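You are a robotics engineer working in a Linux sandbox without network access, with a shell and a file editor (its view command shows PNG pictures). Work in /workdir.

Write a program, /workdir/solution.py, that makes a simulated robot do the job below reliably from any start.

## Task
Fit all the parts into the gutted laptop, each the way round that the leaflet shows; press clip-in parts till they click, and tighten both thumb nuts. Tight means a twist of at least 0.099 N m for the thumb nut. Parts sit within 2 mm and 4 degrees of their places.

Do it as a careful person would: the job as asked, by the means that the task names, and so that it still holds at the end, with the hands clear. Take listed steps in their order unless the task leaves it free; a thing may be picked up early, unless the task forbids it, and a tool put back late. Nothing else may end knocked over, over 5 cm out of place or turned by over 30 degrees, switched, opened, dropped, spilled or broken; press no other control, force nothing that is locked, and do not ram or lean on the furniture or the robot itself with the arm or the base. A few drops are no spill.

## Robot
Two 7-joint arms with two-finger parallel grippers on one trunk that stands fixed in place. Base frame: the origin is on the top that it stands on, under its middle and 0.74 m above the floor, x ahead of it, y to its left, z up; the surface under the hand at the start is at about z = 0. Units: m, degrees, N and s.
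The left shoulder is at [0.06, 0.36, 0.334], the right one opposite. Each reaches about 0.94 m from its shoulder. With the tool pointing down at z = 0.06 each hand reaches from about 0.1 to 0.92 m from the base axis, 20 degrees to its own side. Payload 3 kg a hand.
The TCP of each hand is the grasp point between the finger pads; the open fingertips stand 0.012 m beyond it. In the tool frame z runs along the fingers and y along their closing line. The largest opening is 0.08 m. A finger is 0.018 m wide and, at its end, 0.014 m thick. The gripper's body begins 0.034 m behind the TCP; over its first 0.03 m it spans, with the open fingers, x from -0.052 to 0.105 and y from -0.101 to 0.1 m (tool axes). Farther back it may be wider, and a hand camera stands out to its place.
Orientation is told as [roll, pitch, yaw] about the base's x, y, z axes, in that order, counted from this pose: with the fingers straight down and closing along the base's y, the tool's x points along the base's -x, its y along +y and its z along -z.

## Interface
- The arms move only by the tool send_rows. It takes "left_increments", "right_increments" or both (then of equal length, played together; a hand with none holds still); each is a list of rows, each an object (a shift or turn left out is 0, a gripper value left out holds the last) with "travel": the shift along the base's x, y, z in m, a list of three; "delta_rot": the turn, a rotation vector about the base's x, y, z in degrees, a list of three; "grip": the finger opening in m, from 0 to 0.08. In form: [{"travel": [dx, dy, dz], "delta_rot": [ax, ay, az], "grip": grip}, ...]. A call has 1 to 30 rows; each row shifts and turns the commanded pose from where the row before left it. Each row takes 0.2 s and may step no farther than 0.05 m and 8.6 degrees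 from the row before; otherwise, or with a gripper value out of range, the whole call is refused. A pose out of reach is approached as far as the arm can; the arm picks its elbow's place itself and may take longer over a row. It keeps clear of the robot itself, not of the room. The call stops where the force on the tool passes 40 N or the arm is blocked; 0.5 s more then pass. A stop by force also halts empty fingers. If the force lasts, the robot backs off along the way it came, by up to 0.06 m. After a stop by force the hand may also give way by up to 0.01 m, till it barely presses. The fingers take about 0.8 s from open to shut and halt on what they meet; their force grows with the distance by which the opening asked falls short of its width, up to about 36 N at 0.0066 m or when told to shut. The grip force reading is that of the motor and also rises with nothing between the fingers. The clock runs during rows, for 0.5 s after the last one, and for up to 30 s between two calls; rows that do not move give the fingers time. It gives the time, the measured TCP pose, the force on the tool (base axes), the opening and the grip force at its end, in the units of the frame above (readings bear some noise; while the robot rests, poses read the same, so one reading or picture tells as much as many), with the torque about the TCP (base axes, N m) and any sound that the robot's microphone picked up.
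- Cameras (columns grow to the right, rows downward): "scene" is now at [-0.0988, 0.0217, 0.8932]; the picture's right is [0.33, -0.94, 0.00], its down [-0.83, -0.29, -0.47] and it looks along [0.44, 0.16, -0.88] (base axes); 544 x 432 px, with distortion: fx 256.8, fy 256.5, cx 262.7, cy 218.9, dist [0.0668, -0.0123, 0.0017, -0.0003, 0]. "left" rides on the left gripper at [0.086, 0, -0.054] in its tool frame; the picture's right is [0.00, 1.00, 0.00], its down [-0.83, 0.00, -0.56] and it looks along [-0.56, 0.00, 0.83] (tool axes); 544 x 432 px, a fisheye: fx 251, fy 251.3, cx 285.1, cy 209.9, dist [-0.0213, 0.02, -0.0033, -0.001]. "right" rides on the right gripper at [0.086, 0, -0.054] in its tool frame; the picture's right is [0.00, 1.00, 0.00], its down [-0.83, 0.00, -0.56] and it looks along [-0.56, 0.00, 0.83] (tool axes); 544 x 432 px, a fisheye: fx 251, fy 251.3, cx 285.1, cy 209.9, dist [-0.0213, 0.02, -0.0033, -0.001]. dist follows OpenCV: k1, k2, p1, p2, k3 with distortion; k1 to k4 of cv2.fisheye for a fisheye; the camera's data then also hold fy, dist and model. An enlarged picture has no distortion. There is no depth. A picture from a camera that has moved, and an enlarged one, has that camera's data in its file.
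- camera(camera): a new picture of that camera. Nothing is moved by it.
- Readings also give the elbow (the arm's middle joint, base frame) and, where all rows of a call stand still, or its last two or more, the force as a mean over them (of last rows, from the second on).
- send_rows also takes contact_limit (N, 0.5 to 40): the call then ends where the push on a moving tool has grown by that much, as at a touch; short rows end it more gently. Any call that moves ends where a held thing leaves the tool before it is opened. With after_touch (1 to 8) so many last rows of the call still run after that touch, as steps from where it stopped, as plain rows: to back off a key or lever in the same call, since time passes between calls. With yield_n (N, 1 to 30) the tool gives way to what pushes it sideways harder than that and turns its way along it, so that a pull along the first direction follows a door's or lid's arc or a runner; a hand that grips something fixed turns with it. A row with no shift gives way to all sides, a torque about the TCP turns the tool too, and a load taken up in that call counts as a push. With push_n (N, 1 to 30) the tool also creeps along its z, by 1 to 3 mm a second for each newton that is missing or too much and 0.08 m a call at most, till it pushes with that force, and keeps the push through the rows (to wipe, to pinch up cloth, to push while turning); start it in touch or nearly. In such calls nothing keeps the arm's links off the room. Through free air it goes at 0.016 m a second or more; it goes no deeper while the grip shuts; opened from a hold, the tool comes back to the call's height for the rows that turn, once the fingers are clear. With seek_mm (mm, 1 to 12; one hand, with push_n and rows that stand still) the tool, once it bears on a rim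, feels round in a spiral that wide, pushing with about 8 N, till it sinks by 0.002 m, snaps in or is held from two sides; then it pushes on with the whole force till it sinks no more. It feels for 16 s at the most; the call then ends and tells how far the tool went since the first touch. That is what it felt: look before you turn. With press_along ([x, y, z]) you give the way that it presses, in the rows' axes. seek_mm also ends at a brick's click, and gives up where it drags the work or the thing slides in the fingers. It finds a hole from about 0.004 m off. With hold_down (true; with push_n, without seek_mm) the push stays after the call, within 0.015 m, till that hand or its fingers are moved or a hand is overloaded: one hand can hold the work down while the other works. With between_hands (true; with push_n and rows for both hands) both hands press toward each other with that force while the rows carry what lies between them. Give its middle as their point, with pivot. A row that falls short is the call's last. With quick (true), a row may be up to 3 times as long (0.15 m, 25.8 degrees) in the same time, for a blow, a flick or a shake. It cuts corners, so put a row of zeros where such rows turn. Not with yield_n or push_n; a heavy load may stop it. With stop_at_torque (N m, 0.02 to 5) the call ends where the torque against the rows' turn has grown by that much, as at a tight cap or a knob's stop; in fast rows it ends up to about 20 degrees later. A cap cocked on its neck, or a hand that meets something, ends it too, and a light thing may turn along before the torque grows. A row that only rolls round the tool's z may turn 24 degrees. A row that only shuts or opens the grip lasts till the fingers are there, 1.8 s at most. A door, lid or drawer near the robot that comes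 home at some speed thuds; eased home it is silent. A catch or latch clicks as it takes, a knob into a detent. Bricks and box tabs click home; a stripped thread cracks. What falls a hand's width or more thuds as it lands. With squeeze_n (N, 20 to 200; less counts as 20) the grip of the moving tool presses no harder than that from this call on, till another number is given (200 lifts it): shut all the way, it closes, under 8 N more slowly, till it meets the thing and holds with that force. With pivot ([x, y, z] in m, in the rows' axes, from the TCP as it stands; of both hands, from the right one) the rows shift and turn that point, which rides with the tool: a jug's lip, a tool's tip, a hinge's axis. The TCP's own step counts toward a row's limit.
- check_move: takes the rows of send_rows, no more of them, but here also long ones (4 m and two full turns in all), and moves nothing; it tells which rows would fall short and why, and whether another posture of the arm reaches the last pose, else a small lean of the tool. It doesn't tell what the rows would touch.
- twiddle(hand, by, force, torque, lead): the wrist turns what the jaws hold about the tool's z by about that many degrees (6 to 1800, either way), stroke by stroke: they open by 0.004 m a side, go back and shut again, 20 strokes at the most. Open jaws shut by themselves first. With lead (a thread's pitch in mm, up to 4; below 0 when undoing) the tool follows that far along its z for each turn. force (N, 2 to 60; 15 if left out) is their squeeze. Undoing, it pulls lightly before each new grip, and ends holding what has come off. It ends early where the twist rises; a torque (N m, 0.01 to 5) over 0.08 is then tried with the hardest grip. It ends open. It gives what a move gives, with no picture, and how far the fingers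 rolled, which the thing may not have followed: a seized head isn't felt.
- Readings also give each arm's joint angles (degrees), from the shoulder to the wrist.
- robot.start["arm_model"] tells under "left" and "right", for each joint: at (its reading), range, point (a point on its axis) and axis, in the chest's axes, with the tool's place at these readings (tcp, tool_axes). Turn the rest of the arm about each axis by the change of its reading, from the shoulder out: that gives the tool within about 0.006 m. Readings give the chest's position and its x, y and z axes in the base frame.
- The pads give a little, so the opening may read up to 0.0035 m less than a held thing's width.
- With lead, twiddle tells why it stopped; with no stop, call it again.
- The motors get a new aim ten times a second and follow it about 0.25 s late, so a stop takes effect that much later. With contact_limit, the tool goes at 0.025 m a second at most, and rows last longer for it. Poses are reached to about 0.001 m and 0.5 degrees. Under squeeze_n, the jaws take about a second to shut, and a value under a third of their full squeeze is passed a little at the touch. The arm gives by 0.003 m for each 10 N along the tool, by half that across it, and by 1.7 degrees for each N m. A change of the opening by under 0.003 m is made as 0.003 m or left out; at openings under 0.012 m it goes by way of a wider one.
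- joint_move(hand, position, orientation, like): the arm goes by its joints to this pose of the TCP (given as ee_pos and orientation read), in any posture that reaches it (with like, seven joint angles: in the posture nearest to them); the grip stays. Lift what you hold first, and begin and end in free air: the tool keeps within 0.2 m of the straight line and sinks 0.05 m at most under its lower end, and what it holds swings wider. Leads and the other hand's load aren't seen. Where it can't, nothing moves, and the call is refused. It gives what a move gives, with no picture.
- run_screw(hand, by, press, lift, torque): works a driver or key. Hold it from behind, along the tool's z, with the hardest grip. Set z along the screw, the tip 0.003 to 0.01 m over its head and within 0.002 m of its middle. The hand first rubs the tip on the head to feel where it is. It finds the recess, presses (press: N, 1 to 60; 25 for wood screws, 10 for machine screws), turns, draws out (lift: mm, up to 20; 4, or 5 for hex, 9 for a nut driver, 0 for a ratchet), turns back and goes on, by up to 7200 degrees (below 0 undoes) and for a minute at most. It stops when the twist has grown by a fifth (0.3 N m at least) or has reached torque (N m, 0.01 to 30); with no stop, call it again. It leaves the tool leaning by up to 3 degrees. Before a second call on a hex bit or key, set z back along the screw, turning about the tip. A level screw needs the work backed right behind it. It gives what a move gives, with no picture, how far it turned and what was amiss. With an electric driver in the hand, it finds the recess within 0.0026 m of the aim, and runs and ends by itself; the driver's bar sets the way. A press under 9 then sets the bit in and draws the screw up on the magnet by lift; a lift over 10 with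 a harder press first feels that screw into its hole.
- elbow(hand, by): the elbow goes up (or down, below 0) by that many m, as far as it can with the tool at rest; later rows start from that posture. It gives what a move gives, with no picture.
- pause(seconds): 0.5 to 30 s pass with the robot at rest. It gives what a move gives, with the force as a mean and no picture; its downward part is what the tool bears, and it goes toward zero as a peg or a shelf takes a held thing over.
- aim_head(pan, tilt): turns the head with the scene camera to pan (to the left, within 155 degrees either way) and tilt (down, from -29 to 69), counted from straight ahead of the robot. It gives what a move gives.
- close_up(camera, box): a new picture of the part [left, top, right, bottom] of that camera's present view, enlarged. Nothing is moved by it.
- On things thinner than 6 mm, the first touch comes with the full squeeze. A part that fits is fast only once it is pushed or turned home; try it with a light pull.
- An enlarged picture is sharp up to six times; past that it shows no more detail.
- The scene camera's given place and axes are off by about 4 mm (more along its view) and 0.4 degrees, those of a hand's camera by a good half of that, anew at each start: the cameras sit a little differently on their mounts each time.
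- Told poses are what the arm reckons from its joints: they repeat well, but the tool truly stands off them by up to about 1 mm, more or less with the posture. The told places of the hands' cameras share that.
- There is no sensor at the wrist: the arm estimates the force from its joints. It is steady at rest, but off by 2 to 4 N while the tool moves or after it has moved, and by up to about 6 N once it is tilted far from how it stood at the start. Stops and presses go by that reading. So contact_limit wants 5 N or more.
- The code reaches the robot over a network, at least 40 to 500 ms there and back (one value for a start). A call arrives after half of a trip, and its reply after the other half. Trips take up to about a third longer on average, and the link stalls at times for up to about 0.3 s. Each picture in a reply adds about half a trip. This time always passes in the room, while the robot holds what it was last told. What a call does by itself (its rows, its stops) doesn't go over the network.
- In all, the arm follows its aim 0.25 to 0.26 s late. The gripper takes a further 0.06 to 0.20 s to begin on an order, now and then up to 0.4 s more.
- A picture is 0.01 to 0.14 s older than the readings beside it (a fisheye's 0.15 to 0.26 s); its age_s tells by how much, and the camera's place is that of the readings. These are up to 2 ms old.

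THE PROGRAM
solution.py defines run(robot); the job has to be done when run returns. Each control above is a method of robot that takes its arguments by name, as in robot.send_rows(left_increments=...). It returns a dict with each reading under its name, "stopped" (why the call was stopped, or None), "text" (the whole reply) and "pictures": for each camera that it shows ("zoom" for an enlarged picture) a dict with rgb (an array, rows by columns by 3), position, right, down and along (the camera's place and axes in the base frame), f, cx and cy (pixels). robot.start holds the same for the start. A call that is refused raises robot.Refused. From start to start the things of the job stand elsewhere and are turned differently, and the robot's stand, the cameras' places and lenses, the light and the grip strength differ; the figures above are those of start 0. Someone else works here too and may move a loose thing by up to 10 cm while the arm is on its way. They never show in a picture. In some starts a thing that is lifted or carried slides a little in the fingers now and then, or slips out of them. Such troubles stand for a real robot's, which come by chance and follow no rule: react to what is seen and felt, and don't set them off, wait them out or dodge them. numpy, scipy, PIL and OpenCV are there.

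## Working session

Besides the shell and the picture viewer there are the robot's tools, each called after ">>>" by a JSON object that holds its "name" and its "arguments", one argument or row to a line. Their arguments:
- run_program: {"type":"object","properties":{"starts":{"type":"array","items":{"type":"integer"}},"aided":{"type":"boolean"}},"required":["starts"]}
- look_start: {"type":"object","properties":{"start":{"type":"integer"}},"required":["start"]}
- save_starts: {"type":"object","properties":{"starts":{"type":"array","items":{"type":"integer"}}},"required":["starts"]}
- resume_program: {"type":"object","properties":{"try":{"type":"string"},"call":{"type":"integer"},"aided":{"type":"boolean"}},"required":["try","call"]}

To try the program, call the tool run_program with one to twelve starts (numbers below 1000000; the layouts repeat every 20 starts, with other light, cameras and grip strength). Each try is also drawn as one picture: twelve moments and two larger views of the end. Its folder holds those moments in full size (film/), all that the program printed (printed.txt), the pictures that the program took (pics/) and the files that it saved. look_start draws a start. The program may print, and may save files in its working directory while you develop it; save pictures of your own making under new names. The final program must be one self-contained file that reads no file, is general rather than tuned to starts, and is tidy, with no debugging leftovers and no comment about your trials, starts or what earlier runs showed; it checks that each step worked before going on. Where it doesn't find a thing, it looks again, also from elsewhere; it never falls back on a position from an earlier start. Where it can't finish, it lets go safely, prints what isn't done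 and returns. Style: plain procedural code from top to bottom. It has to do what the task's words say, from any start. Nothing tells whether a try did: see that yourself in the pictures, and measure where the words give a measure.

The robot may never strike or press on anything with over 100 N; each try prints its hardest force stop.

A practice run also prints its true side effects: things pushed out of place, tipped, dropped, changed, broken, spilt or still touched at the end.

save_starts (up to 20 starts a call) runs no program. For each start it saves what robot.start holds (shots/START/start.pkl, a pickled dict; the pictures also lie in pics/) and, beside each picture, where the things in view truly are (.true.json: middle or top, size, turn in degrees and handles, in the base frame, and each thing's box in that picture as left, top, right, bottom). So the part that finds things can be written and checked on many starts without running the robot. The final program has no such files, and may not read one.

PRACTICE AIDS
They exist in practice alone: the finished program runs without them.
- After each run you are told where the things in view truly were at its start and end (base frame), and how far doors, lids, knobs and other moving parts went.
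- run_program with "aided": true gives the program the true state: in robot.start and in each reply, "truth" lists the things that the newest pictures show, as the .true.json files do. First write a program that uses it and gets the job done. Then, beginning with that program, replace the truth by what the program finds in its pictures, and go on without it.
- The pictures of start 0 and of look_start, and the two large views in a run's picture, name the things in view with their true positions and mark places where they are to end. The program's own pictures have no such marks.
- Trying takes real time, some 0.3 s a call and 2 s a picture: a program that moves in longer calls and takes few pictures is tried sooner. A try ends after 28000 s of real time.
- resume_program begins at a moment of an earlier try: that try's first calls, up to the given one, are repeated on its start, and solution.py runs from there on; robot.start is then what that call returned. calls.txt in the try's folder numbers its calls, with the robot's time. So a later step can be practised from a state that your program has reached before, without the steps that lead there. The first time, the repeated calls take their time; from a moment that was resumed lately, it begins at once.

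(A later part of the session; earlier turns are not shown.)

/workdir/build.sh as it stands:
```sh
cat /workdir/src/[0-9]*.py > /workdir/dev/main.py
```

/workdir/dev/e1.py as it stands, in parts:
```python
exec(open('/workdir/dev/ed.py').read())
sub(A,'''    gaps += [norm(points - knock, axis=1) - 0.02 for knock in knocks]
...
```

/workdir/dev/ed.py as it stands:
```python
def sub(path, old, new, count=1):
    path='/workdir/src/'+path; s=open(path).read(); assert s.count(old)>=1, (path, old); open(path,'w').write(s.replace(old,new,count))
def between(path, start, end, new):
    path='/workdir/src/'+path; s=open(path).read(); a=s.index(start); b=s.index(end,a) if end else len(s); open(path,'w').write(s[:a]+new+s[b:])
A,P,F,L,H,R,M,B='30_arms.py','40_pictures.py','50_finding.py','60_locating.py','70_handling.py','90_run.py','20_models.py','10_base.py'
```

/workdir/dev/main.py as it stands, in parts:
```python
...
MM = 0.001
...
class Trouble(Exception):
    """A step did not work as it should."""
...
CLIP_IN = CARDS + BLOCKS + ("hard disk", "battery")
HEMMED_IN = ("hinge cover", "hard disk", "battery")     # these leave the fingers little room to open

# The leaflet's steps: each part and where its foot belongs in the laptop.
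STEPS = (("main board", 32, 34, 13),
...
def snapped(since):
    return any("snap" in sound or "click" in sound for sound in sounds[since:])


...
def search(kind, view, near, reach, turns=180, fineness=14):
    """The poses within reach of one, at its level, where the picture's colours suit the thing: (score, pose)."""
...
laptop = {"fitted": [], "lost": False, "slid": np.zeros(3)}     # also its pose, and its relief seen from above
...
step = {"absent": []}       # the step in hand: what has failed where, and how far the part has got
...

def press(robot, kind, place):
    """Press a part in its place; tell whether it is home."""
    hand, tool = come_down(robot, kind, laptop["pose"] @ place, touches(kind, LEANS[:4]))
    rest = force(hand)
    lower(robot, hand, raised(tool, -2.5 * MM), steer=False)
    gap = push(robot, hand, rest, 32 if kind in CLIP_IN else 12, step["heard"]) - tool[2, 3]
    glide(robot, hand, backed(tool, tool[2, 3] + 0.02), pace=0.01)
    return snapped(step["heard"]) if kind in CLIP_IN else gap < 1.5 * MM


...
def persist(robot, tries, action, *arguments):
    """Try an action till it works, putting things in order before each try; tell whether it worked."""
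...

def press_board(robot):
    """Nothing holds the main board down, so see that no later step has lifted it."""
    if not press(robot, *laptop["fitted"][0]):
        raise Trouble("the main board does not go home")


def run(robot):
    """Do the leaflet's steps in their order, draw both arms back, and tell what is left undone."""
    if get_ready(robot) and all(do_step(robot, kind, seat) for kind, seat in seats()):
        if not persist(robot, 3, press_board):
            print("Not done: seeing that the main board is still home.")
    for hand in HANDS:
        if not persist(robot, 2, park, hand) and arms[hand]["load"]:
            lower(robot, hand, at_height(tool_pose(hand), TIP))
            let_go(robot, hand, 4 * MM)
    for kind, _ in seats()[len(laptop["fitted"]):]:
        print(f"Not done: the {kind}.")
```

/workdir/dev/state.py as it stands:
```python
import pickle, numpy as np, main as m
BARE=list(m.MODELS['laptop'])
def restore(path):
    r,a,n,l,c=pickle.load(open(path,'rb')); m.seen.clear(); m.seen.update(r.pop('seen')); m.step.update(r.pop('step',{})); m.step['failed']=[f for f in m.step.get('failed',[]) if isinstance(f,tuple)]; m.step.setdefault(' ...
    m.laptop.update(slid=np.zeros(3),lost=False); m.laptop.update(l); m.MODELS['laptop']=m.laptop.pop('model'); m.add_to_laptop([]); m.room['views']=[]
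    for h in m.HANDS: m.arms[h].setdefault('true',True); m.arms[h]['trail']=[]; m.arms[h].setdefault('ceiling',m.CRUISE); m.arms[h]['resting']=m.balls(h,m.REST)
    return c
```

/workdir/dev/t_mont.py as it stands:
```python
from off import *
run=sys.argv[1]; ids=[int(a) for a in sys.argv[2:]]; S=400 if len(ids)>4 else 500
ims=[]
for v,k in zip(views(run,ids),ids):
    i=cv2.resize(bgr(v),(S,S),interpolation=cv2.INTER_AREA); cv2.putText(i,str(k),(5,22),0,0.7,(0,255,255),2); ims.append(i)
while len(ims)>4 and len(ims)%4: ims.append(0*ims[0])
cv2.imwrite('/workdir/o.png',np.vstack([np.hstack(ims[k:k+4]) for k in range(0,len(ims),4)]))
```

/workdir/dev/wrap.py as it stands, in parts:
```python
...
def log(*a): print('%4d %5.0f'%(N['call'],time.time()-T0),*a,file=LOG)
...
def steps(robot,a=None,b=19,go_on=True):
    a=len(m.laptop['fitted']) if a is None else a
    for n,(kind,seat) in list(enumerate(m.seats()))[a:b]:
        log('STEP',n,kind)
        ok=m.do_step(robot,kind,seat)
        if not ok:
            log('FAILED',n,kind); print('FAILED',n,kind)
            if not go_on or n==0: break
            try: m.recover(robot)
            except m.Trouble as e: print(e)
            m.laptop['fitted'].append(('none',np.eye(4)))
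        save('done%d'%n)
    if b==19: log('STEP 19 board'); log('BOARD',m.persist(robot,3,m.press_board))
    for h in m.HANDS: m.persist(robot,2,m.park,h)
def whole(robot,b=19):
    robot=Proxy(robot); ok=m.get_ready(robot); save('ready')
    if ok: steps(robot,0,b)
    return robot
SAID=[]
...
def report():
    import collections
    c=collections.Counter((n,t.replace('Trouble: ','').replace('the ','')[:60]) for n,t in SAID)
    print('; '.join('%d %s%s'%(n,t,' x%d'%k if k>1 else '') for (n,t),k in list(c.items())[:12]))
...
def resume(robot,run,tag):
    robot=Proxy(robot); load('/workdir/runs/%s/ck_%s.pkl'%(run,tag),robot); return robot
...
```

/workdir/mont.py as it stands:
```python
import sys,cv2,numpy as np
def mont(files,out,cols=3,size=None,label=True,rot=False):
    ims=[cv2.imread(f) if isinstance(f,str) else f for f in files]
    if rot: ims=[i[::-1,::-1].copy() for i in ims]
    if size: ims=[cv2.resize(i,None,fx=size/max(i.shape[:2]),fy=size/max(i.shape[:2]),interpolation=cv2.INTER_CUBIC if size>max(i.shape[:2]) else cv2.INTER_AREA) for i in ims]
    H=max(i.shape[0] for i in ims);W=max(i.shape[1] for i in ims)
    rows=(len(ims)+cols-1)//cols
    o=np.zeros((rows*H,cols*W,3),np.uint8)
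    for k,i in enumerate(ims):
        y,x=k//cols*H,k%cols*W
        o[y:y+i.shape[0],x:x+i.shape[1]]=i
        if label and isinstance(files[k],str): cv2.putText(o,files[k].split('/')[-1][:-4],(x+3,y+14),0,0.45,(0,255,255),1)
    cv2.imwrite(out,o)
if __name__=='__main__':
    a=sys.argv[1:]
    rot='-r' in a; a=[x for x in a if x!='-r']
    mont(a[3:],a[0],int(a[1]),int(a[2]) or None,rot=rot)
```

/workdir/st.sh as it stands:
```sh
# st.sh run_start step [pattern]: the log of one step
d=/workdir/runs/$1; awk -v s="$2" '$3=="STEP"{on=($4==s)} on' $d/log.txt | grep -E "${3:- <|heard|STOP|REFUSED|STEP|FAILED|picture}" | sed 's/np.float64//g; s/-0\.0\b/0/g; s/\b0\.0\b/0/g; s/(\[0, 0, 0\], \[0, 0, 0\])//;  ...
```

```bash
cd /workdir && W=200 sh st.sh 085_start182 17 'send|join|<|STEP|picture' | head -50; echo; W=200 sh st.sh 085_start185 17 'send|join|<|STEP|picture' | head -40;  W=200 sh st.sh 085_start185 16 'send|join|<|STEP|picture' | head -40
```

```text
1593 STEP 17 speaker
1594 send r ([0, 0, 19.7]) (245.3 252.5 70.1) [0.1, 0, 151.6] F [2.9, -2.0, -0.9] gap 0 gf 34.4 
1595 join r 1.0 (321.1 222.7 359.9) [-0.3, 0, 65.9] F [1.7, -1.1, -1.3] gap 0 gf 34.9 
1596 picture 267 right [0.316 0.211 0. ] 0.3
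1597 join r 1.0 (336.5 257.3 150.7) [-0.1, 0, 65.9] F [1.7, -1.7, 2.1] gap 0 gf 34.8 
1598 picture 268 right [ 0.316 0.212 -0. ] 0.15
1598 <find_laptop (316.08 211.97 -0.48 | -0.00 -0.02 -88.37)
1598 <best_plan (0, 'right', -88, '(153.75 19.00 26.70 | 180.00 0.00 -0.00)', None, 0)
1598 <best_plan (0, 'right', -88, '(153.75 19.00 26.70 | 180.00 0.00 -0.00)', None, 0)
1598 <best_plan (0.3, 'right', -88, '(-19.00 98.75 26.70 | 180.00 0.00 -90.00)', None, 0)
1598 <best_plan (0.3, 'right', -88, '(-19.00 98.75 26.70 | 180.00 0.00 -90.00)', None, 0)
1598 <best_plan None
1598 <best_plan None
1598 <best_plan None
1598 <best_plan None
1598 <best_plan (0.3, 'right', -88, '(-19.00 98.75 26.70 | 180.00 0.00 -90.00)', None, 0)
1599 join r 1.0 (413.8 234.2 69.7) [-0.1, 0.2, 1.6] F [1.0, -1.3, 1.5] gap 0 gf 34.8 
1600 send r (413.8 234.2 69.9) [-0.1, 0.2, 1.8] F [1.0, -1.3, 1.5] gap 0 gf 34.9 
1601 send r ([0.5, -0.4, -29.7], [0.1, -0.2, -0.2]) (414.6 233.2 40.7) [-0.1, -0.3, 1.2] F [2.1, -1.2, 1.6] gap 0 gf 34.9 
1602 send r ([-0.3, 0.5, -4.0], [0, 0, 0.3]) (413.7 233.6 36.2) [-0.2, -0.2, 1.8] F [3.1, -1.4, -0.2] gap 0 gf 35.1 
1603 send r ([0.4, 0.1, -4.0]) (414.8 233.5 32.8) [-0.1, -0.2, 1.8] F [2.8, -2.5, 0.4] gap 0 gf 34.8 
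1604 send r ([-0.4, 0.2, -0.6]) (414.6 233.5 31.8) [-0.1, -0.3, 1.8] F [2.6, -2.1, 0.4] gap 0 gf 34.6 
1604 <come_down ('right', '(414.25 233.77 26.21 | -179.98 -0.00 -178.37)')
1605 send r ([-0.3, 0.2, -2.5]) (414.1 234.6 29.4) [-0.1, -0.3, 1.8] F [3.2, -2.2, -1.1] gap 0 gf 34.8 
1606 send r ([0.1, -0.7, -2.5]) (413.9 234.4 27.1) [-0.1, -0.3, 1.8] F [2.4, -1.7, 0.2] gap 0 gf 34.9 
1607 send r ([0.3, -0.5, -0.9]) (414.1 233.2 26.1) [-0.1, -0.3, 1.8] F [2.5, -1.8, 0.7] gap 0 gf 34.2 
1608 send r ([44.2, 1.3, 0]) (426.6 234.0 28.2) [-0.6, 0.5, 1.8] F [1.2, -1.8, 0.9] gap 0 gf 0 STOP stopped in row 12 (right hand): the force on the tool passed its limit at 40 N (the readings are fro
1609 send r ([31.6, 0.9, 0]) (451.1 238.7 26.0) [-0.3, 0.9, 2.0] F [-14.0, -2.8, 2.0] gap 0 gf 0.1 
1610 send r ([7.0, 0.2, 0]) (459.2 239.0 26.1) [-0.3, 0.8, 2.0] F [-13.5, -1.4, 2.7] gap 0 gf 0 
1611 send r ([-8.0, -0.2, 0]) (458.1 236.8 26.0) [-0.2, 0.3, 1.8] F [2.1, 0, 0.2] gap 0 gf 0.1 
1612 send r ([0.2, 0.2, 44.0]) (458.1 237.3 70.3) [-0.2, 0.3, 1.8] F [1.9, -1.9, 0.7] gap 0 gf 0 
1613 join r 2.0 (321.0 224.1 360.3) [-0.2, -0.2, 65.9] F [2.6, -2.4, -0.1] gap 0 gf 0 
1614 picture 269 right [ 0.316 0.212 -0. ] 0.3
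1615 join r 1.0 (379.1 260.5 150.1) [0.1, 0.1, 62.7] F [1.6, -1.4, 1.2] gap 0 gf 0.1 
1616 picture 270 right [ 0.356 0.216 -0.001] 0.15
1616 <find_laptop (356.41 216.32 -0.00 | 0.14 0.01 -88.85)
1616 <slide_laptop [0.041 0.001 0. ]
1617 join r 0 (535.4 39.4 200.1) [0.1, 0.2, 40.1] F [1.8, -2.9, 0] gap 0 gf 0.1 
1618 picture 271 right [ 0.504 0.011 -0. ] 0.16
1618 <locate ('speaker', '(503.83 10.68 -0.14 | 0.00 0.00 -74.73)')
1618 <best_plan (1.2, 'right', -75, '(0.00 -0.00 15.70 | 180.00 0.00 -0.00)', True, 62)
1618 <best_plan None
1619 join r 1.0 (487.8 68.5 80.3) [0.1, 0.1, 105.2] F [3.4, -1.5, 1.5] gap 0 gf 0 
1620 send r (487.9 68.5 80.3) [0.1, 0.1, 105.2] F [3.5, -1.6, 1.5] gap 0.0795 gf 0 
1621 picture 272 right [0.504 0.011 0.009] 0.04270264264752374
1622 join r 0 (504.1 10.9 70.3) [0.1, 0, 105.2] F [1.5, -1.5, -0.4] gap 0.0795 gf 0 
1623 send r ([-0.2, 0.2, -28.5], [0, -0.1, 0.2]) (503.6 11.1 41.7) [0, -0.1, 105.4] F [1.9, -1.5, 0.5] gap 0.0795 gf 0.1 
1624 send r ([0.2, 0, -9.9]) (503.8 11.0 31.7) [0, -0.1, 105.4] F [2.6, -1.6, 1.6] gap 0.0795 gf 0 
1625 picture 273 right [0.504 0.011 0.009] 0.04270264264752374
1626 send r (503.8 11.0 31.7) [0, -0.1, 105.4] F [2.6, -1.7, 1.6] gap 0.0625 gf 0.1 

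1594 STEP 17 speaker
1595 send r ([0, 0, 20.8]) (259.4 371.7 70.0) [-0.1, 0, 59.2] F [0.3, 1.4, -1.9] gap 0 gf 0 
1596 join r 2.0 (497.0 -162.9 200.4) [0.2, -0.3, 24.1] F [0.9, 1.1, -0.6] gap 0 gf 0 
1597 picture 267 right [ 0.459 -0.179 -0.001] 0.16
1597 <locate ('speaker', '(459.06 -183.22 -0.37 | -0.00 -0.00 -33.06)')
1597 <best_plan (4.0, 'left', -33, '(0.00 -0.00 15.70 | 180.00 0.00 -0.00)', True, 62)
1597 <best_plan None
1598 join r 0 (486.5 -267.8 423.7) [0, -0.2, 34.3] F [3.3, 3.2, -0.5] gap 0 gf 0.1 
1599 join r 1.0 (295.6 -359.6 646.3) [0, -0.4, 45.1] F [0, 1.7, 0.5] gap 0 gf 0.1 
1600 join l 0 (462.2 257.9 504.6) [0.1, 0.2, -87.2] F [0.4, 0.9, 0.4] gap 0.0605 gf 0.1 
1601 join l 4.0 (527.3 110.1 363.0) [-0.1, 0, -129.1] F [1.4, 0.2, 1.4] gap 0.0605 gf 0.1 
1602 join l 3.0 (502.6 -36.6 221.8) [-0.2, -0.1, -171.2] F [0.7, 1.7, 0.4] gap 0.0605 gf 0 
1603 join l 1.0 (409.0 -150.8 80.0) [0.1, 0, 146.9] F [0.3, 0.7, 0.8] gap 0.0605 gf 0 
1604 send l (409.0 -150.7 79.9) [0.1, 0, 146.9] F [0.4, 0.8, 0.8] gap 0.0796 gf 0 
1605 picture 268 left [ 0.459 -0.183 0.008] 0.04270264264752374
1606 join l 1.0 (460.1 -183.5 70.3) [0.1, -0.1, 146.9] F [0.4, 0.3, 1.1] gap 0.0796 gf 0.1 
1607 send l ([-0.6, 0.6, -28.9], [0, -0.1, 0]) (459.4 -182.1 41.5) [0.1, 0, 146.9] F [1.8, 0.3, 0.9] gap 0.0796 gf 0 
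1608 send l ([0, -0.7, -10.0]) (459.6 -183.3 31.7) [0.1, 0, 146.9] F [2.9, 0.8, 1.2] gap 0.0796 gf 0 
1609 send l ([0, 0.3, -0.5]) (459.6 -183.6 30.7) [0.1, 0, 146.9] F [3.1, 0.1, 2.0] gap 0.0796 gf 0 
1610 picture 269 left [ 0.459 -0.183 0.009] 0.04270264264752374
1611 send l (459.6 -183.6 30.8) [0.1, 0, 146.9] F [3.2, 0.1, 2.1] gap 0.0626 gf 0.1 
1612 send l ([-0.2, 0.7, -3.5]) (458.9 -182.7 27.8) [0.1, 0, 146.9] F [0.8, -0.6, 1.3] gap 0.0626 gf 0 
1613 send l ([0.3, 0, -3.5]) (459.5 -182.3 24.0) [0.1, 0, 146.9] F [1.4, 0.9, 0.9] gap 0.0626 gf 0.1 
1614 send l ([-0.1, -0.4, -3.5]) (459.3 -182.5 20.8) [0.1, 0, 146.9] F [1.0, 0.4, 0.7] gap 0.0626 gf 0 
1615 send l ([0, -0.2, -3.5]) (458.9 -183.2 16.8) [0.1, 0, 146.9] F [0.3, 0.3, 0.9] gap 0.0626 gf 0.1 
1616 send l ([0.3, 0.3, -0.7]) (458.9 -183.1 15.8) [0.1, 0, 146.9] F [-0.3, -0.6, 0.9] gap 0.0626 gf 0 
1617 send l (459.4 -183.3 16.1) [0.1, 0, 146.9] F [0, -0.3, 0.8] gap 0.0515 gf 0.1 
1618 send l (459.4 -183.3 16.0) [0.1, 0, 146.9] F [0.2, -0.3, 0.8] gap 0.0497 gf 18.6 
1619 send l (459.4 -183.3 16.0) [0.1, 0, 146.9] F [0.1, -0.4, 0.8] gap 0.0493 gf 39.7 
1620 send l ([0, 0, 12.0]) (459.6 -183.2 27.9) [0.1, 0, 146.9] F [2.2, -0.1, -1.3] gap 0.0493 gf 39.8 
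1621 send l ([0, 0.1, 42.1]) (459.2 -183.0 69.5) [0.1, 0, 146.9] F [1.2, -0.4, -0.6] gap 0.0493 gf 40.0 
1622 picture 270 left [ 0.459 -0.182 0.063] 0.04270264264752374
1622 <pick (-0.38 -0.23 -0.26 | 0.08 -0.15 0.08)
1623 joint_move REFUSED it found no way there; nothing moved
1623 join l 1.0 (555.5 72.5 84.7) [2.9, -31.6, -78.0] F [1.6, 0.4, 0.2] gap 0.0493 gf 39.8 
1624 join l 1.0 (291.7 358.3 70.5) [0.1, 0.3, 58.9] F [1.7, 0.5, 2.3] gap 0.0493 gf 39.9 
1625 join l 2.0 (260.8 476.0 70.3) [-0.1, 0.2, 89.3] F [0.8, 0.4, -0.4] gap 0.0493 gf 40.3 
1626 picture 271 left [0.261 0.476 0.064] 0.04270264264752374
1627 picture 272 left [0.261 0.451 0.01 ] 0.12
1628 send l ([-0.1, 0.4, -15.1], [0.1, 0, 0.1]) (260.8 476.0 55.0) [0, 0.2, 89.3] F [2.5, 0.6, 0.7] gap 0.0493 gf 39.3 
1492 STEP 16 battery
1493 send r ([0, 0, 19.6]) (222.0 238.3 70.0) [0.4, -0.3, 150.8] F [1.5, 1.4, 0.9] gap 0 gf 20.8 
1494 join r 0 (222.4 238.1 150.1) [0.2, -0.3, 150.9] F [0.4, 2.3, 0.1] gap 0 gf 20.7 
1495 join r 1.0 (265.6 247.8 360.5) [0, -0.1, 71.1] F [0.8, 1.8, -1.6] gap 0 gf 21.0 
1496 picture 251 right [0.292 0.325 0. ] 0.3
1497 join r 0 (291.2 324.4 254.3) [0, 0.1, 71.2] F [1.1, 0.6, 0.4] gap 0 gf 20.7 
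1498 join r 1.0 (308.1 372.9 150.2) [0, 0, 71.3] F [3.0, 2.1, 1.9] gap 0 gf 20.7 
1499 picture 252 right [ 0.292 0.325 -0.001] 0.15
1499 <find_laptop (291.81 325.26 0.21 | -0.05 -0.07 -89.17)
1499 <best_plan (0.1, 'right', -89, '(153.75 19.00 26.70 | 180.00 0.00 -0.00)', None, 0)
1499 <best_plan (0.1, 'right', -89, '(153.75 19.00 26.70 | 180.00 0.00 -0.00)', None, 0)
1499 <best_plan (0.4, 'right', -89, '(-19.00 98.75 26.70 | 180.00 0.00 -90.00)', None, 0)
1499 <best_plan (0.4, 'right', -89, '(-19.00 98.75 26.70 | 180.00 0.00 -90.00)', None, 0)
1499 <best_plan None
1499 <best_plan None
1499 <best_plan None
1499 <best_plan None
1499 <best_plan (0.4, 'right', -89, '(-19.00 98.75 26.70 | 180.00 0.00 -90.00)', None, 0)
1500 join r 1.0 (390.6 345.4 70.1) [-0.3, 0.3, 0.6] F [0.7, 3.0, 1.6] gap 0 gf 20.8 
1501 send r (390.4 345.5 70.2) [-0.3, 0.2, 0.8] F [0.6, 3.1, 1.3] gap 0 gf 21.3 
1502 send r ([-0.1, 0.2, -29.4], [0.2, -0.1, 0]) (390.5 345.6 40.7) [0.2, -0.3, 0.8] F [2.5, 2.5, 0.9] gap 0 gf 21.4 
1503 send r ([-0.2, 0, -4.0], [0, 0.3, 0]) (390.5 346.0 36.4) [0.2, 0.2, 0.8] F [2.8, 1.8, 0.7] gap 0 gf 21.3 
1504 send r ([-0.2, -0.2, -3.6]) (390.3 346.0 32.9) [0.2, 0.2, 0.8] F [3.1, 2.1, 1.1] gap 0 gf 21.5 
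1504 <come_down ('right', '(390.30 345.72 26.79 | -179.93 -0.05 -179.17)')
1505 send r ([0, -0.2, -2.5]) (390.4 345.4 30.5) [0.2, 0.2, 0.8] F [2.4, 2.4, 0.5] gap 0 gf 21.4 
1506 send r ([0, 0.3, -2.5]) (390.1 345.2 28.1) [0.2, 0.2, 0.8] F [2.5, 2.2, 0.4] gap 0 gf 21.3 
1507 send r ([0.2, 0.4, -1.3]) (390.6 346.3 26.8) [0.2, 0.2, 0.8] F [2.8, 1.2, 0.3] gap 0 gf 21.1 
1508 send r ([43.7, 0.6, 0]) (429.1 347.5 26.3) [0.2, 0.7, 0.9] F [-11.7, 0.8, 1.0] gap 0 gf 20.4 
1509 send r ([5.2, 0.1, 0]) (432.2 346.9 26.6) [0.1, 0.8, 0.7] F [-2.1, -0.7, 1.7] gap 0 gf 0.1 STOP stopped in row 4 (right hand): the force on the tool passed its limit at 40 N (the readings are fro
1510 send r ([-2.0, 0, 0]) (430.9 346.6 26.6) [0.2, 0.7, 0.8] F [2.6, -1.0, 1.2] gap 0 gf 0.1 
1511 send r ([0.5, -0.1, 43.4]) (430.0 347.6 70.2) [0.2, 0.7, 0.8] F [1.3, 1.0, -1.0] gap 0 gf 0 
1512 join r 2.0 (356.6 332.5 215.7) [0.1, 0.2, 36.1] F [1.0, 2.9, -0.3] gap 0 gf 0 
1513 join r 2.0 (266.0 247.7 360.0) [0.2, 0, 71.4] F [0.3, 1.7, 0.1] gap 0 gf 0 
1514 picture 253 right [0.292 0.325 0. ] 0.3
1515 join r 0 (438.8 -87.9 503.6) [0, -0.4, 58.4] F [0.2, 1.3, -0.1] gap 0 gf 0 
1516 join r 1.0 (295.8 -359.6 646.2) [0, -0.4, 45.2] F [2.5, 0.9, 0.3] gap 0 gf 0 
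1517 join l 1.0 (378.5 320.8 149.9) [0, -0.2, -7.1] F [1.5, 0.6, 1.0] gap 0 gf 28.6 
1518 picture 254 left [ 0.329 0.327 -0.001] 0.15
1518 <find_laptop (328.95 327.75 -0.35 | 0.10 -0.04 -90.76)
1518 <slide_laptop [0.038 0.001 0. ]
```

```bash
cd /workdir && python - <<'EOF'
import glob,re
for f in sorted(glob.glob('runs/0[678][0-9]_start*/log.txt')):
    L=open(f).read().split('\n'); step=None
    for i,l in enumerate(L):
        if ' STEP ' in l: step=l.split()[3]
        if '<slide_laptop' in l and 'TROUBLE' not in l:
            j=max(k for k in range(i) if '<come_down' in L[k]); 
            if i-j>45 or not any('<find_laptop' in L[k] for k in range(j,i)): continue
            bp=[L[k] for k in range(j-14,j) if '<best_plan' in L[k] and 'None, 0' in L[k]]
            S=[]
            for k in range(j,i):
                m=re.search(r'send (\w) +\(\[(.*?)\].*F \[(.*?)\]',L[k])
                if m:
                    d=eval(m[2]); F=eval(m[3])
                    if abs(d[0])+abs(d[1])>3 and d[2]==0: S.append('%s(%d,%d)F(%d,%d,%d)%s'%(m[1],d[0],d[1],*F,' STOP' if 'STOP' in L[k] else ''))
            if S: print(f[5:17],'step',step,bp[-1].split("'")[3][:14] if bp else '',' '.join(S))
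EOF
```

```text
061_start19/ step 16 (-19.00 98.75  r(44,2)F(-11,1,0) r(11,0)F(-8,5,0) r(9,0)F(-11,3,0) r(7,0)F(-7,4,0) r(3,0)F(-8,2,-2) r(-8,0)F(0,0,-2)
061_start2/l step 17 (-19.00 98.75  r(43,1)F(1,0,0) STOP r(37,1)F(-12,1,3) r(6,0)F(-15,-2,4) r(-8,0)F(0,2,1)
061_start9/l step 15 (-19.00 98.75  l(44,1)F(0,0,3) STOP l(36,0)F(1,0,0) STOP l(28,0)F(-13,-1,7) l(5,0)F(-11,0,3) l(-8,0)F(1,0,0)
062_start22/ step 17 (-19.00 98.75  r(44,1)F(-14,-2,3) r(6,0)F(-13,-2,2) r(-8,0)F(0,0,0)
062_start23/ step 16 (-19.00 98.75  r(44,5)F(-11,3,2) r(11,1)F(-10,4,1) r(9,1)F(-11,1,0) r(7,0)F(-10,2,-1) r(4,0)F(-10,2,0) r(-7,-1)F(-1,0,1)
062_start27/ step 15 (-19.00 98.75  l(43,0)F(0,-1,4) STOP l(38,0)F(3,0,0) STOP l(33,0)F(-11,1,4) l(4,0)F(-8,0,4) l(-8,0)F(1,-1,0)
062_start28/ step 17 (-19.00 98.75  r(43,0)F(-15,-1,4) r(6,0)F(-10,1,1) r(-8,0)F(0,0,1)
062_start29/ step 6 (-19.00 98.75  l(44,0)F(-1,0,0) STOP l(38,0)F(-1,0,0) STOP l(32,0)F(-1,0,0) STOP l(26,0)F(-12,0,2) l(4,0)F(-13,0,2) l(-8,0)F(0,0,0)
062_start33/ step 16 (-19.00 98.75  r(27,0)F(-8,-1,1) r(4,0)F(-10,0,1) r(-8,0)F(0,0,0)
062_start34/ step 16 (-19.00 98.75  l(44,1)F(-3,2,0) STOP l(33,0)F(-18,1,4) l(7,0)F(-12,1,2) l(-8,0)F(1,2,-2)
062_start36/ step 16 (-19.00 98.75  r(44,0)F(-11,-3,0) r(5,0)F(-13,-1,1) r(-8,0)F(-1,1,-1)
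062_start37/ step 15 (-19.00 98.75  l(44,0)F(0,0,1) STOP l(22,0)F(-3,0,0) STOP l(7,0)F(-16,0,5) l(5,0)F(-11,0,3) l(-8,0)F(0,0,1)
063_start29/ step 15 (19.00 98.75 2 l(43,0)F(-2,0,0) STOP l(23,0)F(-3,-1,0) STOP l(6,0)F(-18,-1,5) l(6,0)F(-1,-1,0) STOP
064_start39/ step 16 (-19.00 98.75  r(44,2)F(-10,1,0) r(12,0)F(-13,-1,2) r(9,0)F(-12,0,2) r(6,0)F(-10,1,2) r(3,0)F(-13,-1,3) r(-8,0)F(-2,-1,1)
064_start43/ step 16 (-19.00 98.75  r(43,4)F(-11,2,-1) r(14,1)F(-12,1,0) r(11,1)F(-14,0,2) r(7,0)F(-12,2,0) r(4,0)F(-13,0,2) r(-8,0)F(-1,0,-1)
064_start49/ step 15 (-19.00 98.75  l(44,1)F(-1,0,0) STOP l(35,0)F(-2,0,2) STOP l(29,0)F(-11,0,3) l(4,0)F(-10,0,5) l(-8,0)F(1,0,2)
064_start53/ step 16 (-19.00 98.75  r(27,0)F(-13,0,3) r(7,0)F(-11,-2,0) r(-8,0)F(0,0,0)
065_start29/ step 15 (-19.00 98.75  l(43,2)F(-1,0,0) STOP l(36,2)F(-3,-1,0) STOP l(18,1)F(-11,0,3) l(3,0)F(-11,-2,3) l(-8,0)F(1,-1,0)
065_start33/ step 8 (-19.00 98.75  r(27,0)F(-9,0,0) r(4,0)F(-11,-2,1) r(-8,0)F(0,0,0)
065_start42/ step 17 (-19.00 98.75  r(43,1)F(-12,1,1) r(5,0)F(-13,0,3) r(-8,0)F(0,0,1)
065_start47/ step 15 (-19.00 98.75  l(43,0)F(-1,0,-1) STOP l(35,0)F(-1,0,-1) STOP l(16,0)F(-13,0,1) l(4,0)F(-10,1,1) l(-8,0)F(-1,0,-1)
065_start48/ step 17 (-19.00 98.75  r(44,0)F(-14,-4,3) r(6,0)F(-12,0,1) r(-8,0)F(0,0,0)
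065_start54/ step 16 (19.00 98.75 2 r(44,0)F(-13,0,3) r(6,0)F(-12,1,3) r(-8,0)F(1,3,1)
065_start57/ step 15 (-19.00 98.75  l(43,0)F(-1,-1,0) STOP l(7,0)F(-12,0,4) l(4,0)F(-15,1,5) l(-8,0)F(0,0,0)
066_start42/ step 17 (-19.00 98.75  r(43,1)F(-15,0,2) r(6,0)F(-16,1,2) r(-8,0)F(0,0,0)
066_start56/ step 16 (-19.00 98.75  r(44,0)F(-13,-4,2) r(6,0)F(-11,-1,1) r(-8,0)F(0,-2,0)
066_start59/ step 16 (-19.00 98.75  r(44,2)F(-10,0,-1) r(11,0)F(-8,1,-2) r(7,0)F(-9,0,-1) r(4,0)F(-9,2,-1) r(-8,0)F(0,-2,-1)
066_start73/ step 17 (-19.00 98.75  r(27,0)F(-9,-2,4) r(6,0)F(-14,-2,3) r(-8,0)F(-1,-2,0)
068_start103 step 16 (-19.00 98.75  r(43,5)F(-12,0,0) r(14,1)F(-13,-1,1) r(11,1)F(-12,-1,0) r(5,0)F(-13,1,0) r(3,0)F(-13,0,1) r(3,0)F(-13,0,0) r(-7,0)F(-1,0,0)
068_start107 step 15 (-19.00 98.75  l(44,0)F(0,-1,-1) STOP l(39,0)F(-12,0,2) l(3,0)F(-12,0,1) l(-8,0)F(-1,0,0)
068_start109 step 15 (-19.00 98.75  l(44,1)F(0,0,0) STOP l(36,0)F(-14,0,1) l(5,0)F(-14,-1,3) l(-8,0)F(0,0,0)
068_start62/ step 17 (-19.00 98.75  r(43,1)F(-15,0,1) r(6,0)F(-12,-3,1) r(-8,0)F(0,0,1)
068_start63/ step 16 (-19.00 98.75  r(42,5)F(-10,3,0) r(7,0)F(-9,3,0) r(4,0)F(-11,4,-2) r(-7,0)F(0,1,-2)
068_start67/ step 15 (-19.00 98.75  l(44,0)F(0,0,0) STOP l(18,0)F(-17,-1,5) l(5,0)F(-15,-1,4) l(-8,0)F(0,-2,0)
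069_start113 step 16 (-19.00 98.75  r(27,0)F(-11,2,-1) r(5,0)F(-13,0,0) r(-8,0)F(0,3,-1)
069_start116 step 16 (-19.00 98.75  r(44,0)F(-13,0,4) r(6,0)F(-11,-1,5) r(-8,0)F(0,0,3)
069_start117 step 15 (-19.00 98.75  l(44,0)F(0,1,1) STOP l(39,0)F(-1,1,-1) STOP l(34,0)F(0,1,0) STOP l(30,0)F(-2,1,-1) STOP l(14,0)F(-14,1,3) l(4,0)F(-16,2,5) l(-8,0)F(-1,1,1)
069_start118 step 16 (153.75 19.00  r(0,-27)F(0,9,2) r(0,-5)F(-2,12,1) r(0,8)F(-1,0,-1)
069_start119 step 16 (-19.00 98.75  r(44,2)F(-10,2,2) r(15,0)F(-11,3,1) r(8,0)F(-10,3,0) r(6,0)F(-12,2,3) r(3,0)F(-8,1,1) r(-8,0)F(1,1,0)
069_start123 step 16 (-19.00 98.75  r(44,4)F(-14,1,4) r(12,1)F(-11,2,3) r(9,1)F(-13,1,3) r(7,0)F(-14,-3,6) r(3,0)F(-10,2,3) r(-8,0)F(0,0,3)
069_start127 step 15 (-19.00 98.75  l(43,0)F(-2,0,1) STOP l(38,0)F(-1,0,0) STOP l(17,0)F(-12,0,3) l(3,0)F(-11,0,4) l(-8,0)F(0,0,0)
069_start129 step 15 (-19.00 98.75  l(44,1)F(-11,0,1) l(5,0)F(-11,-1,3) l(-8,0)F(0,0,0)
070_start122 step 17 (-19.00 98.75  r(43,1)F(-14,0,-1) r(6,0)F(-12,0,-1) r(-8,0)F(0,1,-2)
070_start128 step 8 (-19.00 98.75  r(43,0)F(-10,1,0) r(5,0)F(-10,-2,1) r(-8,0)F(0,0,-1)
070_start133 step 16 (-19.00 98.75  r(28,0)F(-10,0,1) r(5,0)F(-14,0,2) r(-8,0)F(0,0,1)
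078_start136 step 16 (-19.00 98.75  r(44,0)F(-13,1,4) r(7,0)F(-13,-1,2) r(-8,0)F(1,1,0)
078_start137 step 15 (-19.00 98.75  l(44,0)F(-9,0,2) l(4,0)F(-12,0,2) l(-8,0)F(1,-1,0)
078_start139 step 16 (-19.00 98.75  r(43,2)F(-8,1,0) r(8,0)F(-7,1,-1) r(7,0)F(-10,0,0) r(6,0)F(-10,0,0) r(3,0)F(-10,1,-1) r(-8,0)F(0,0,-1)
078_start142 step 17 (-19.00 98.75  r(43,0)F(-1,0,-1) STOP r(34,0)F(-13,-1,2) r(7,0)F(-12,0,2) r(-8,0)F(0,0,0)
078_start143 step 16 (-19.00 98.75  r(43,5)F(-12,0,2) r(14,1)F(-11,1,1) r(11,1)F(-12,1,2) r(9,1)F(-12,0,3) r(4,0)F(-14,-4,3) r(-7,0)F(0,-1,0)
078_start147 step 15 (-19.00 98.75  l(44,0)F(-12,0,3) l(4,0)F(-12,0,4) l(-8,0)F(0,1,0)
079_start148 step 17 (-19.00 98.75  r(43,0)F(-16,0,1) r(7,0)F(-17,2,2) r(-8,0)F(-2,1,0)
079_start149 step 15 (-19.00 98.75  l(44,1)F(0,0,2) STOP l(35,0)F(-3,1,1) STOP l(7,0)F(-16,1,5) l(5,0)F(-16,0,5) l(-8,0)F(-1,0,1)
079_start154 step 16 (-19.00 98.75  l(44,0)F(1,0,0) STOP l(34,0)F(-12,0,5) l(5,0)F(-14,0,3) l(-8,0)F(2,0,0)
079_start156 step 16 (-19.00 98.75  r(44,0)F(-13,-1,3) r(6,0)F(-11,-1,2) r(-8,0)F(0,-1,1)
079_start157 step 15 (-19.00 98.75  l(44,0)F(-2,-4,1) STOP l(36,0)F(-2,0,-1) STOP l(21,0)F(-1,0,-1) STOP l(20,0)F(-3,0,0) STOP l(5,0)F(-18,0,4) l(5,0)F(-10,0,0) l(-8,0)F(0,0,-1)
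079_start159 step 16 (-19.00 98.75  r(44,2)F(-12,1,3) r(17,1)F(-9,0,1) r(13,0)F(-12,-4,4) r(9,0)F(-11,0,1) r(6,0)F(-10,3,0) r(3,0)F(-9,2,0) r(-8,0)F(0,-1,1)
082_start162 step 17 (-19.00 98.75  r(44,1)F(-17,-2,3) r(7,0)F(-15,-2,2) r(-8,0)F(-1,1,2)
082_start163 step 16 (-19.00 98.75  r(43,5)F(-11,-1,1) r(4,0)F(-14,-1,1) r(-7,-1)F(0,1,0)
082_start165 step 16 (-19.00 98.75  r(44,0)F(-11,-1,1) r(7,0)F(-11,-1,1) r(7,0)F(-12,-1,4) r(4,0)F(-11,1,0) r(-8,0)F(1,0,1)
082_start167 step 15 (-19.00 98.75  l(43,0)F(0,0,0) STOP l(30,0)F(-12,-1,1) l(4,0)F(-3,-1,0) STOP
082_start173 step 16 (-19.00 98.75  r(27,0)F(-13,-1,2) r(6,0)F(-8,0,0) r(-8,0)F(1,2,0)
082_start174 step 16 (-19.00 98.75  l(44,0)F(-2,2,1) STOP l(34,0)F(-16,-1,5) l(6,0)F(-18,2,7) l(-8,0)F(-1,1,0)
082_start178 step 16 (153.75 19.00  r(0,-27)F(1,10,0) r(0,-4)F(0,10,0) r(0,8)F(1,0,0)
085_start168 step 17 (-19.00 98.75  r(44,0)F(-13,0,1) r(7,0)F(-12,0,1) r(-8,0)F(1,0,0)
085_start169 step 15 (-19.00 98.75  l(44,1)F(-16,1,4) l(5,0)F(-12,0,3) l(-8,0)F(0,0,0)
085_start176 step 16 (-19.00 98.75  r(44,0)F(-12,0,0) r(6,0)F(-14,0,0) r(-8,0)F(-3,0,-1)
085_start182 step 17 (-19.00 98.75  r(44,1)F(1,-1,0) STOP r(31,0)F(-14,-2,2) r(7,0)F(-13,-1,2) r(-8,0)F(2,0,0)
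085_start183 step 16 (-19.00 98.75  r(44,5)F(-11,1,0) r(12,1)F(-10,0,0) r(9,1)F(-10,0,0) r(6,0)F(-8,2,0) r(3,0)F(-11,0,0) r(-7,0)F(0,0,0)
085_start185 step 16 (-19.00 98.75  r(43,0)F(-11,0,1) r(5,0)F(-2,0,1) STOP
085_start193 step 17 (-19.00 98.75  r(28,0)F(-14,0,3) r(7,0)F(-8,-1,2) r(-8,0)F(2,-2,1)
085_start194 step 16 (19.00 98.75 2 r(44,0)F(-12,-3,1) r(6,0)F(-12,-2,0) r(-8,0)F(1,-1,-1)
085_start198 step 16 (153.75 19.00  r(0,-28)F(1,11,1) r(0,-4)F(0,11,0) r(0,8)F(0,0,0)
```

```bash
cd /workdir && cat dev/off.py | head -60; python dev/t_mont.py 085_start182 268 270
```

```text
import sys,glob,pickle,json,time; sys.path[:0]=['/workdir/dev','/workdir']
import main as m
from main import *
from mont import mont
np.set_printoptions(suppress=True,linewidth=200)
def unpack(d):
    d=dict(d); d['rgb']=cv2.imdecode(d.pop('jpg'),1)[...,::-1].astype(np.float32)/0.85; d['hidden']=cv2.imdecode(d.pop('hid'),0); return d
def rundir(run): return sorted(glob.glob(f'/workdir/runs/{run}'))[-1]
def views(run,ids=None):
    d=rundir(run); return [unpack(pickle.load(open(f,'rb'))) for f in (sorted(glob.glob(d+'/v_*.pkl')) if ids is None else [d+'/v_%03d.pkl'%i for i in ids])]
def bgr(v,mask=False):
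    im=np.clip(v['rgb'][...,::-1],0,255).astype(np.uint8).copy()
    if mask: im[v['hidden']>0,2]=np.minimum(im[v['hidden']>0,2].astype(int)+50,255)
    return im
def ps(p):
    e=Rotation.from_matrix(p[:3,:3]).as_euler('xyz',degrees=True); return '(%.2f %.2f %.2f | %.2f %.2f %.2f)'%(*(p[:3,3]*1e3),*e)
NAMES={'gutted laptop':'laptop','laptop speaker':'speaker','slim hard disk':'hard disk','flat battery pack':'battery'}
def truth(k):
    out=[]
    for f in glob.glob(f'/workdir/shots/{k}/pics/*.true.json'):
        for t in json.load(open(f))['things']:
            n=NAMES.get(t['name'],t['name']); p=flat(*t['centre'][:2],t['foot_top_z'][0],t['yaw'])
            if n=='heat sink': p=p@flat(.0505,-.008,0)
            if not any(a==n and apart(b,p)<0.003 for a,b in out): out.append((n,p))
    return out
def setup(run,ids=None):
    r,a,n=pickle.load(open(rundir(run)+'/state.pkl','rb')); room.clear(); room.update(r); arms.update(a); now.update(n)
    room['views']=V=views(run,ids)
    for v in V: v['maps']={}
    return V
def overlay(model,pose,v,col=(255,0,255),im=None):
    pts=visible_edges(model,edge_points(model),pose,v)[0]; im=bgr(v,1) if im is None else im
    for p in project(v,carry(pose,pts)): cv2.circle(im,tuple((p*16).astype(int)),8,col,-1,cv2.LINE_AA,4)
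    return im
CARDS=('processor','solid state stick','wifi card','ram module','coin cell')
COUNT={'ram module':2,'speaker':2,'hinge cover':2,'thumb nut':2}
from state import restore, BARE
def ck(path): return restore('/workdir/runs/'+path+'.pkl')
def seat_of(n): return flat(*np.array(STEPS[n][1:])*MM)
def show_fit(model,pose,v,scale=2,span=0.4):
    """edge points: green found, red missed"""
    pts,normal,step,sc=visible_edges(model,edge_points(model),pose,v)
    px=project(v,carry(pose,pts)); tg,clear=find_edges(v,px,normal,step,np.maximum(span*MM,2/sc)*sc)
    miss=((px-tg)*normal).sum(1)/sc; im=cv2.resize(bgr(v,1),None,fx=scale,fy=scale,interpolation=cv2.INTER_CUBIC)
    for p,c,mi,s in zip(px,clear,miss,sc):
        ok=c*(abs(mi)<max(0.25*MM,1/s)); cv2.circle(im,tuple((((p+.5)*scale-.5)*16).astype(int)),20,(0,int(255*ok),int(255*(1-ok))),-1,cv2.LINE_AA,4)
    return im
def P(x,y,z,a,b,c): return frame(np.array([x,y,z])*MM,turn(a,b,c))
PAL=[(0,0,255),(0,128,255),(0,200,200),(0,200,0),(200,200,0),(255,0,0),(255,0,255),(128,0,128),(0,0,0),(90,90,90),(0,80,140),(140,80,0),(80,140,0),(150,150,255),(255,150,150)]
def scatter(x,y,c=None,xl=None,yl=None,size=(480,400)):
    im=np.full((size[1],size[0],3),255,np.uint8); xl=xl or (min(x),max(x)); yl=yl or (min(y),max(y))
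    X=lambda v:int(35+(v-xl[0])/(xl[1]-xl[0])*(size[0]-45)); Y=lambda v:int(size[1]-20-(v-yl[0])/(yl[1]-yl[0])*(size[1]-30))
    for v in np.linspace(*xl,7): cv2.line(im,(X(v),0),(X(v),size[1]-20),(220,)*3); cv2.putText(im,'%.3g'%v,(X(v)-12,size[1]-5),0,.4,(0,0,0))
    for v in np.linspace(*yl,7): cv2.line(im,(35,Y(v)),(size[0],Y(v)),(220,)*3); cv2.putText(im,'%.3g'%v,(0,Y(v)+4),0,.4,(0,0,0))
    for i,(a,b) in enumerate(zip(x,y)): cv2.circle(im,(X(a),Y(b)),2,PAL[int(c[i])%15] if c is not None else (0,0,0),-1)
    return im
```

View /workdir/o.png

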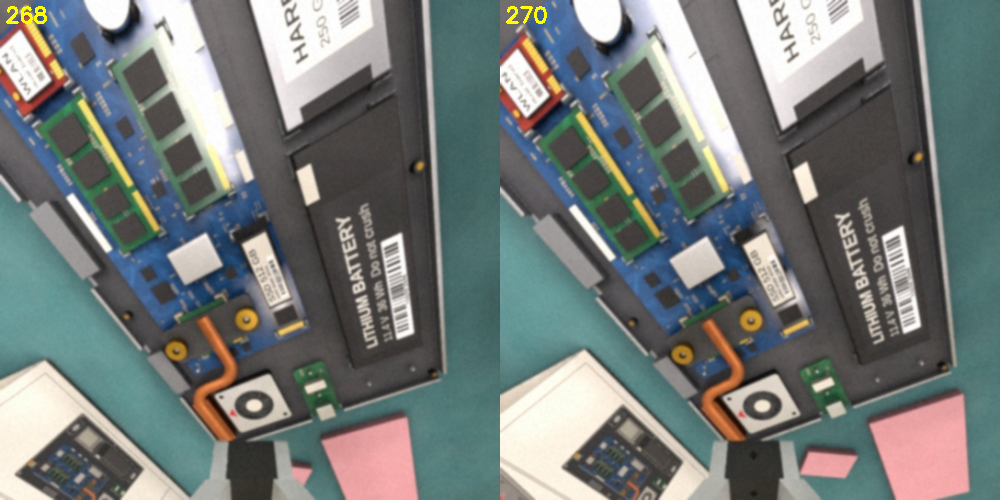

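```bash
cd /workdir && python - <<'EOF'
exec(open('/workdir/dev/ed.py').read())
sub(H,'''def press(robot, kind, place):
    """Press a part in its place; tell whether it is home."""
''','''def press(robot, kind, place, clicked=False):
    """Press a part in its place; tell whether it is home, as a clip-in part is only once it has clicked."""
''')
sub(H,'''    return snapped(step["heard"]) if kind in CLIP_IN else gap < 1.5 * MM
''','''    return gap < 1.5 * MM if kind not in CLIP_IN else snapped(step["heard"]) or clicked and gap < MM
''')
sub(R,'''def press_board(robot):
    """Nothing holds the main board down, so see that no later step has lifted it."""
    if not press(robot, *laptop["fitted"][0]):
        raise Trouble("the main board does not go home")
''','''def press_again(robot, kind, place):
    """See that no later step has lifted a fitted part."""
    step["heard"] = len(sounds)
    if not press(robot, kind, place, clicked=True):
        raise Trouble(f"the {kind} does not go home")
''')
sub(R,'''        if not persist(robot, 3, press_board):
            print("Not done: seeing that the main board is still home.")
''','''        for kind, place in laptop["fitted"][::-1]:
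            if kind in EASILY_LIFTED and not persist(robot, 3, press_again, kind, place):
                print(f"Not done: seeing that the {kind} is still home.")
''')
sub(M,'''HEMMED_IN = ("hinge cover", "hard disk", "battery")     # these leave the fingers little room to open
''','''HEMMED_IN = ("hinge cover", "hard disk", "battery")     # these leave the fingers little room to open
EASILY_LIFTED = ("main board", "hinge cover")           # the fingers work close beside these in later steps
''')
s=open('/workdir/dev/wrap.py').read()
s=s.replace("""    if b==19: log('STEP 19 board'); log('BOARD',m.persist(robot,3,m.press_board))""","""    if b==19:
        log('STEP 19 board')
        for kind,place in m.laptop['fitted'][::-1]:
            if kind in m.EASILY_LIFTED:
                ok=m.persist(robot,3,m.press_again,kind,place); log('AGAIN',kind,ok)
                if not ok or m.snapped(m.step['heard']): print('AGAIN',kind,ok,'snap' if m.snapped(m.step['heard']) else '')""")
open('/workdir/dev/wrap.py','w').write(s)
EOF
sh build.sh; grep CHECKPOINT runs/085_start182/log.txt | tail -7
cat > solution.py <<'EOF'
import sys; sys.path.insert(0,'/workdir/dev')
from wrap import *
def run(robot):
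    robot=resume(robot,'085_start182','done18'); steps(robot,19,19); report()
EOF
```

```text
1504  1486 CHECKPOINT done15 call 1504
1537  1513 CHECKPOINT picked16 call 1537
1593  1569 CHECKPOINT done16 call 1593
1638  1620 CHECKPOINT picked17 call 1638
1691  1687 CHECKPOINT done17 call 1691
1715  1704 CHECKPOINT picked18 call 1715
1768  1753 CHECKPOINT done18 call 1768
```

>>> {"name": "resume_program", "arguments": {
  "try": "085_start182",
  "call": 1768
}}

```text
start 182: the program ran to its end; ended at 3309 s after 87 calls; force stops 0; side effects: none; picture: runs/086_start182/film.png
truly, at the start (base frame, m): gutted laptop middle [0.315, 0.211, 0.009], turned -88.0 degrees; main board middle [0.353, 0.708, 0.017], turned 1.0 degrees; heat sink middle [0.417, 0.508, 0.009], turned -125.0 degrees; port board middle [0.65, -0.04, 0.005], turned 178.0 degrees; laptop speaker middle [0.658, -0.126, 0.005], turned 117.0 degrees; laptop speaker middle [0.503, 0.012, 0.005], turned 105.0 degrees; processor middle [0.247, -0.118, 0.015], turned -91.0 degrees; ram module middle [0.243, -0.044, 0.016], turned -91.0 degrees; ram module middle [0.305, -0.046, 0.016], turned -91.0 degrees; solid state stick middle [0.305, -0.144, 0.016], turned -91.0 degrees; wifi card middle [0.246, -0.178, 0.016], turned -91.0 degrees; coin cell middle [0.299, -0.216, 0.016], turned -91.0 degrees; thumb nut middle [0.513, 0.163, 0.005], turned -116.0 degrees; hinge cover middle [0.407, -0.112, 0.005], turned 74.0 degrees; hinge cover middle [0.392, -0.023, 0.005], turned 111.0 degrees; slim hard disk middle [0.322, -0.34, 0.004], turned 4.0 degrees
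truly, at the end (base frame, m): gutted laptop middle [0.387, 0.216, 0.009], turned -89.0 degrees; main board middle [0.421, 0.185, 0.022], turned -89.0 degrees; heat sink middle [0.443, 0.303, 0.019], turned -89.0 degrees; cooling fan middle [0.438, 0.34, 0.015], turned -89.0 degrees; port board middle [0.378, 0.353, 0.017], turned -87.0 degrees; laptop speaker middle [0.29, 0.068, 0.022], turned -88.0 degrees; laptop speaker middle [0.284, 0.362, 0.022], turned 91.0 degrees; ram module middle [0.398, 0.146, 0.02], turned -89.0 degrees; ram module middle [0.448, 0.147, 0.02], turned -89.0 degrees; solid state stick middle [0.381, 0.24, 0.02], turned -89.0 degrees; wifi card middle [0.451, 0.096, 0.02], turned -89.0 degrees; thumb nut middle [0.406, 0.252, 0.028], turned 19.0 degrees; hinge cover middle [0.492, 0.161, 0.015], turned 91.0 degrees; hinge cover middle [0.491, 0.275, 0.015], turned 91.0 degrees; slim hard disk middle [0.321, -0.309, 0.004], turned 4.0 degrees; flat battery pack middle [0.316, 0.259, 0.015], turned -89.0 degrees
```

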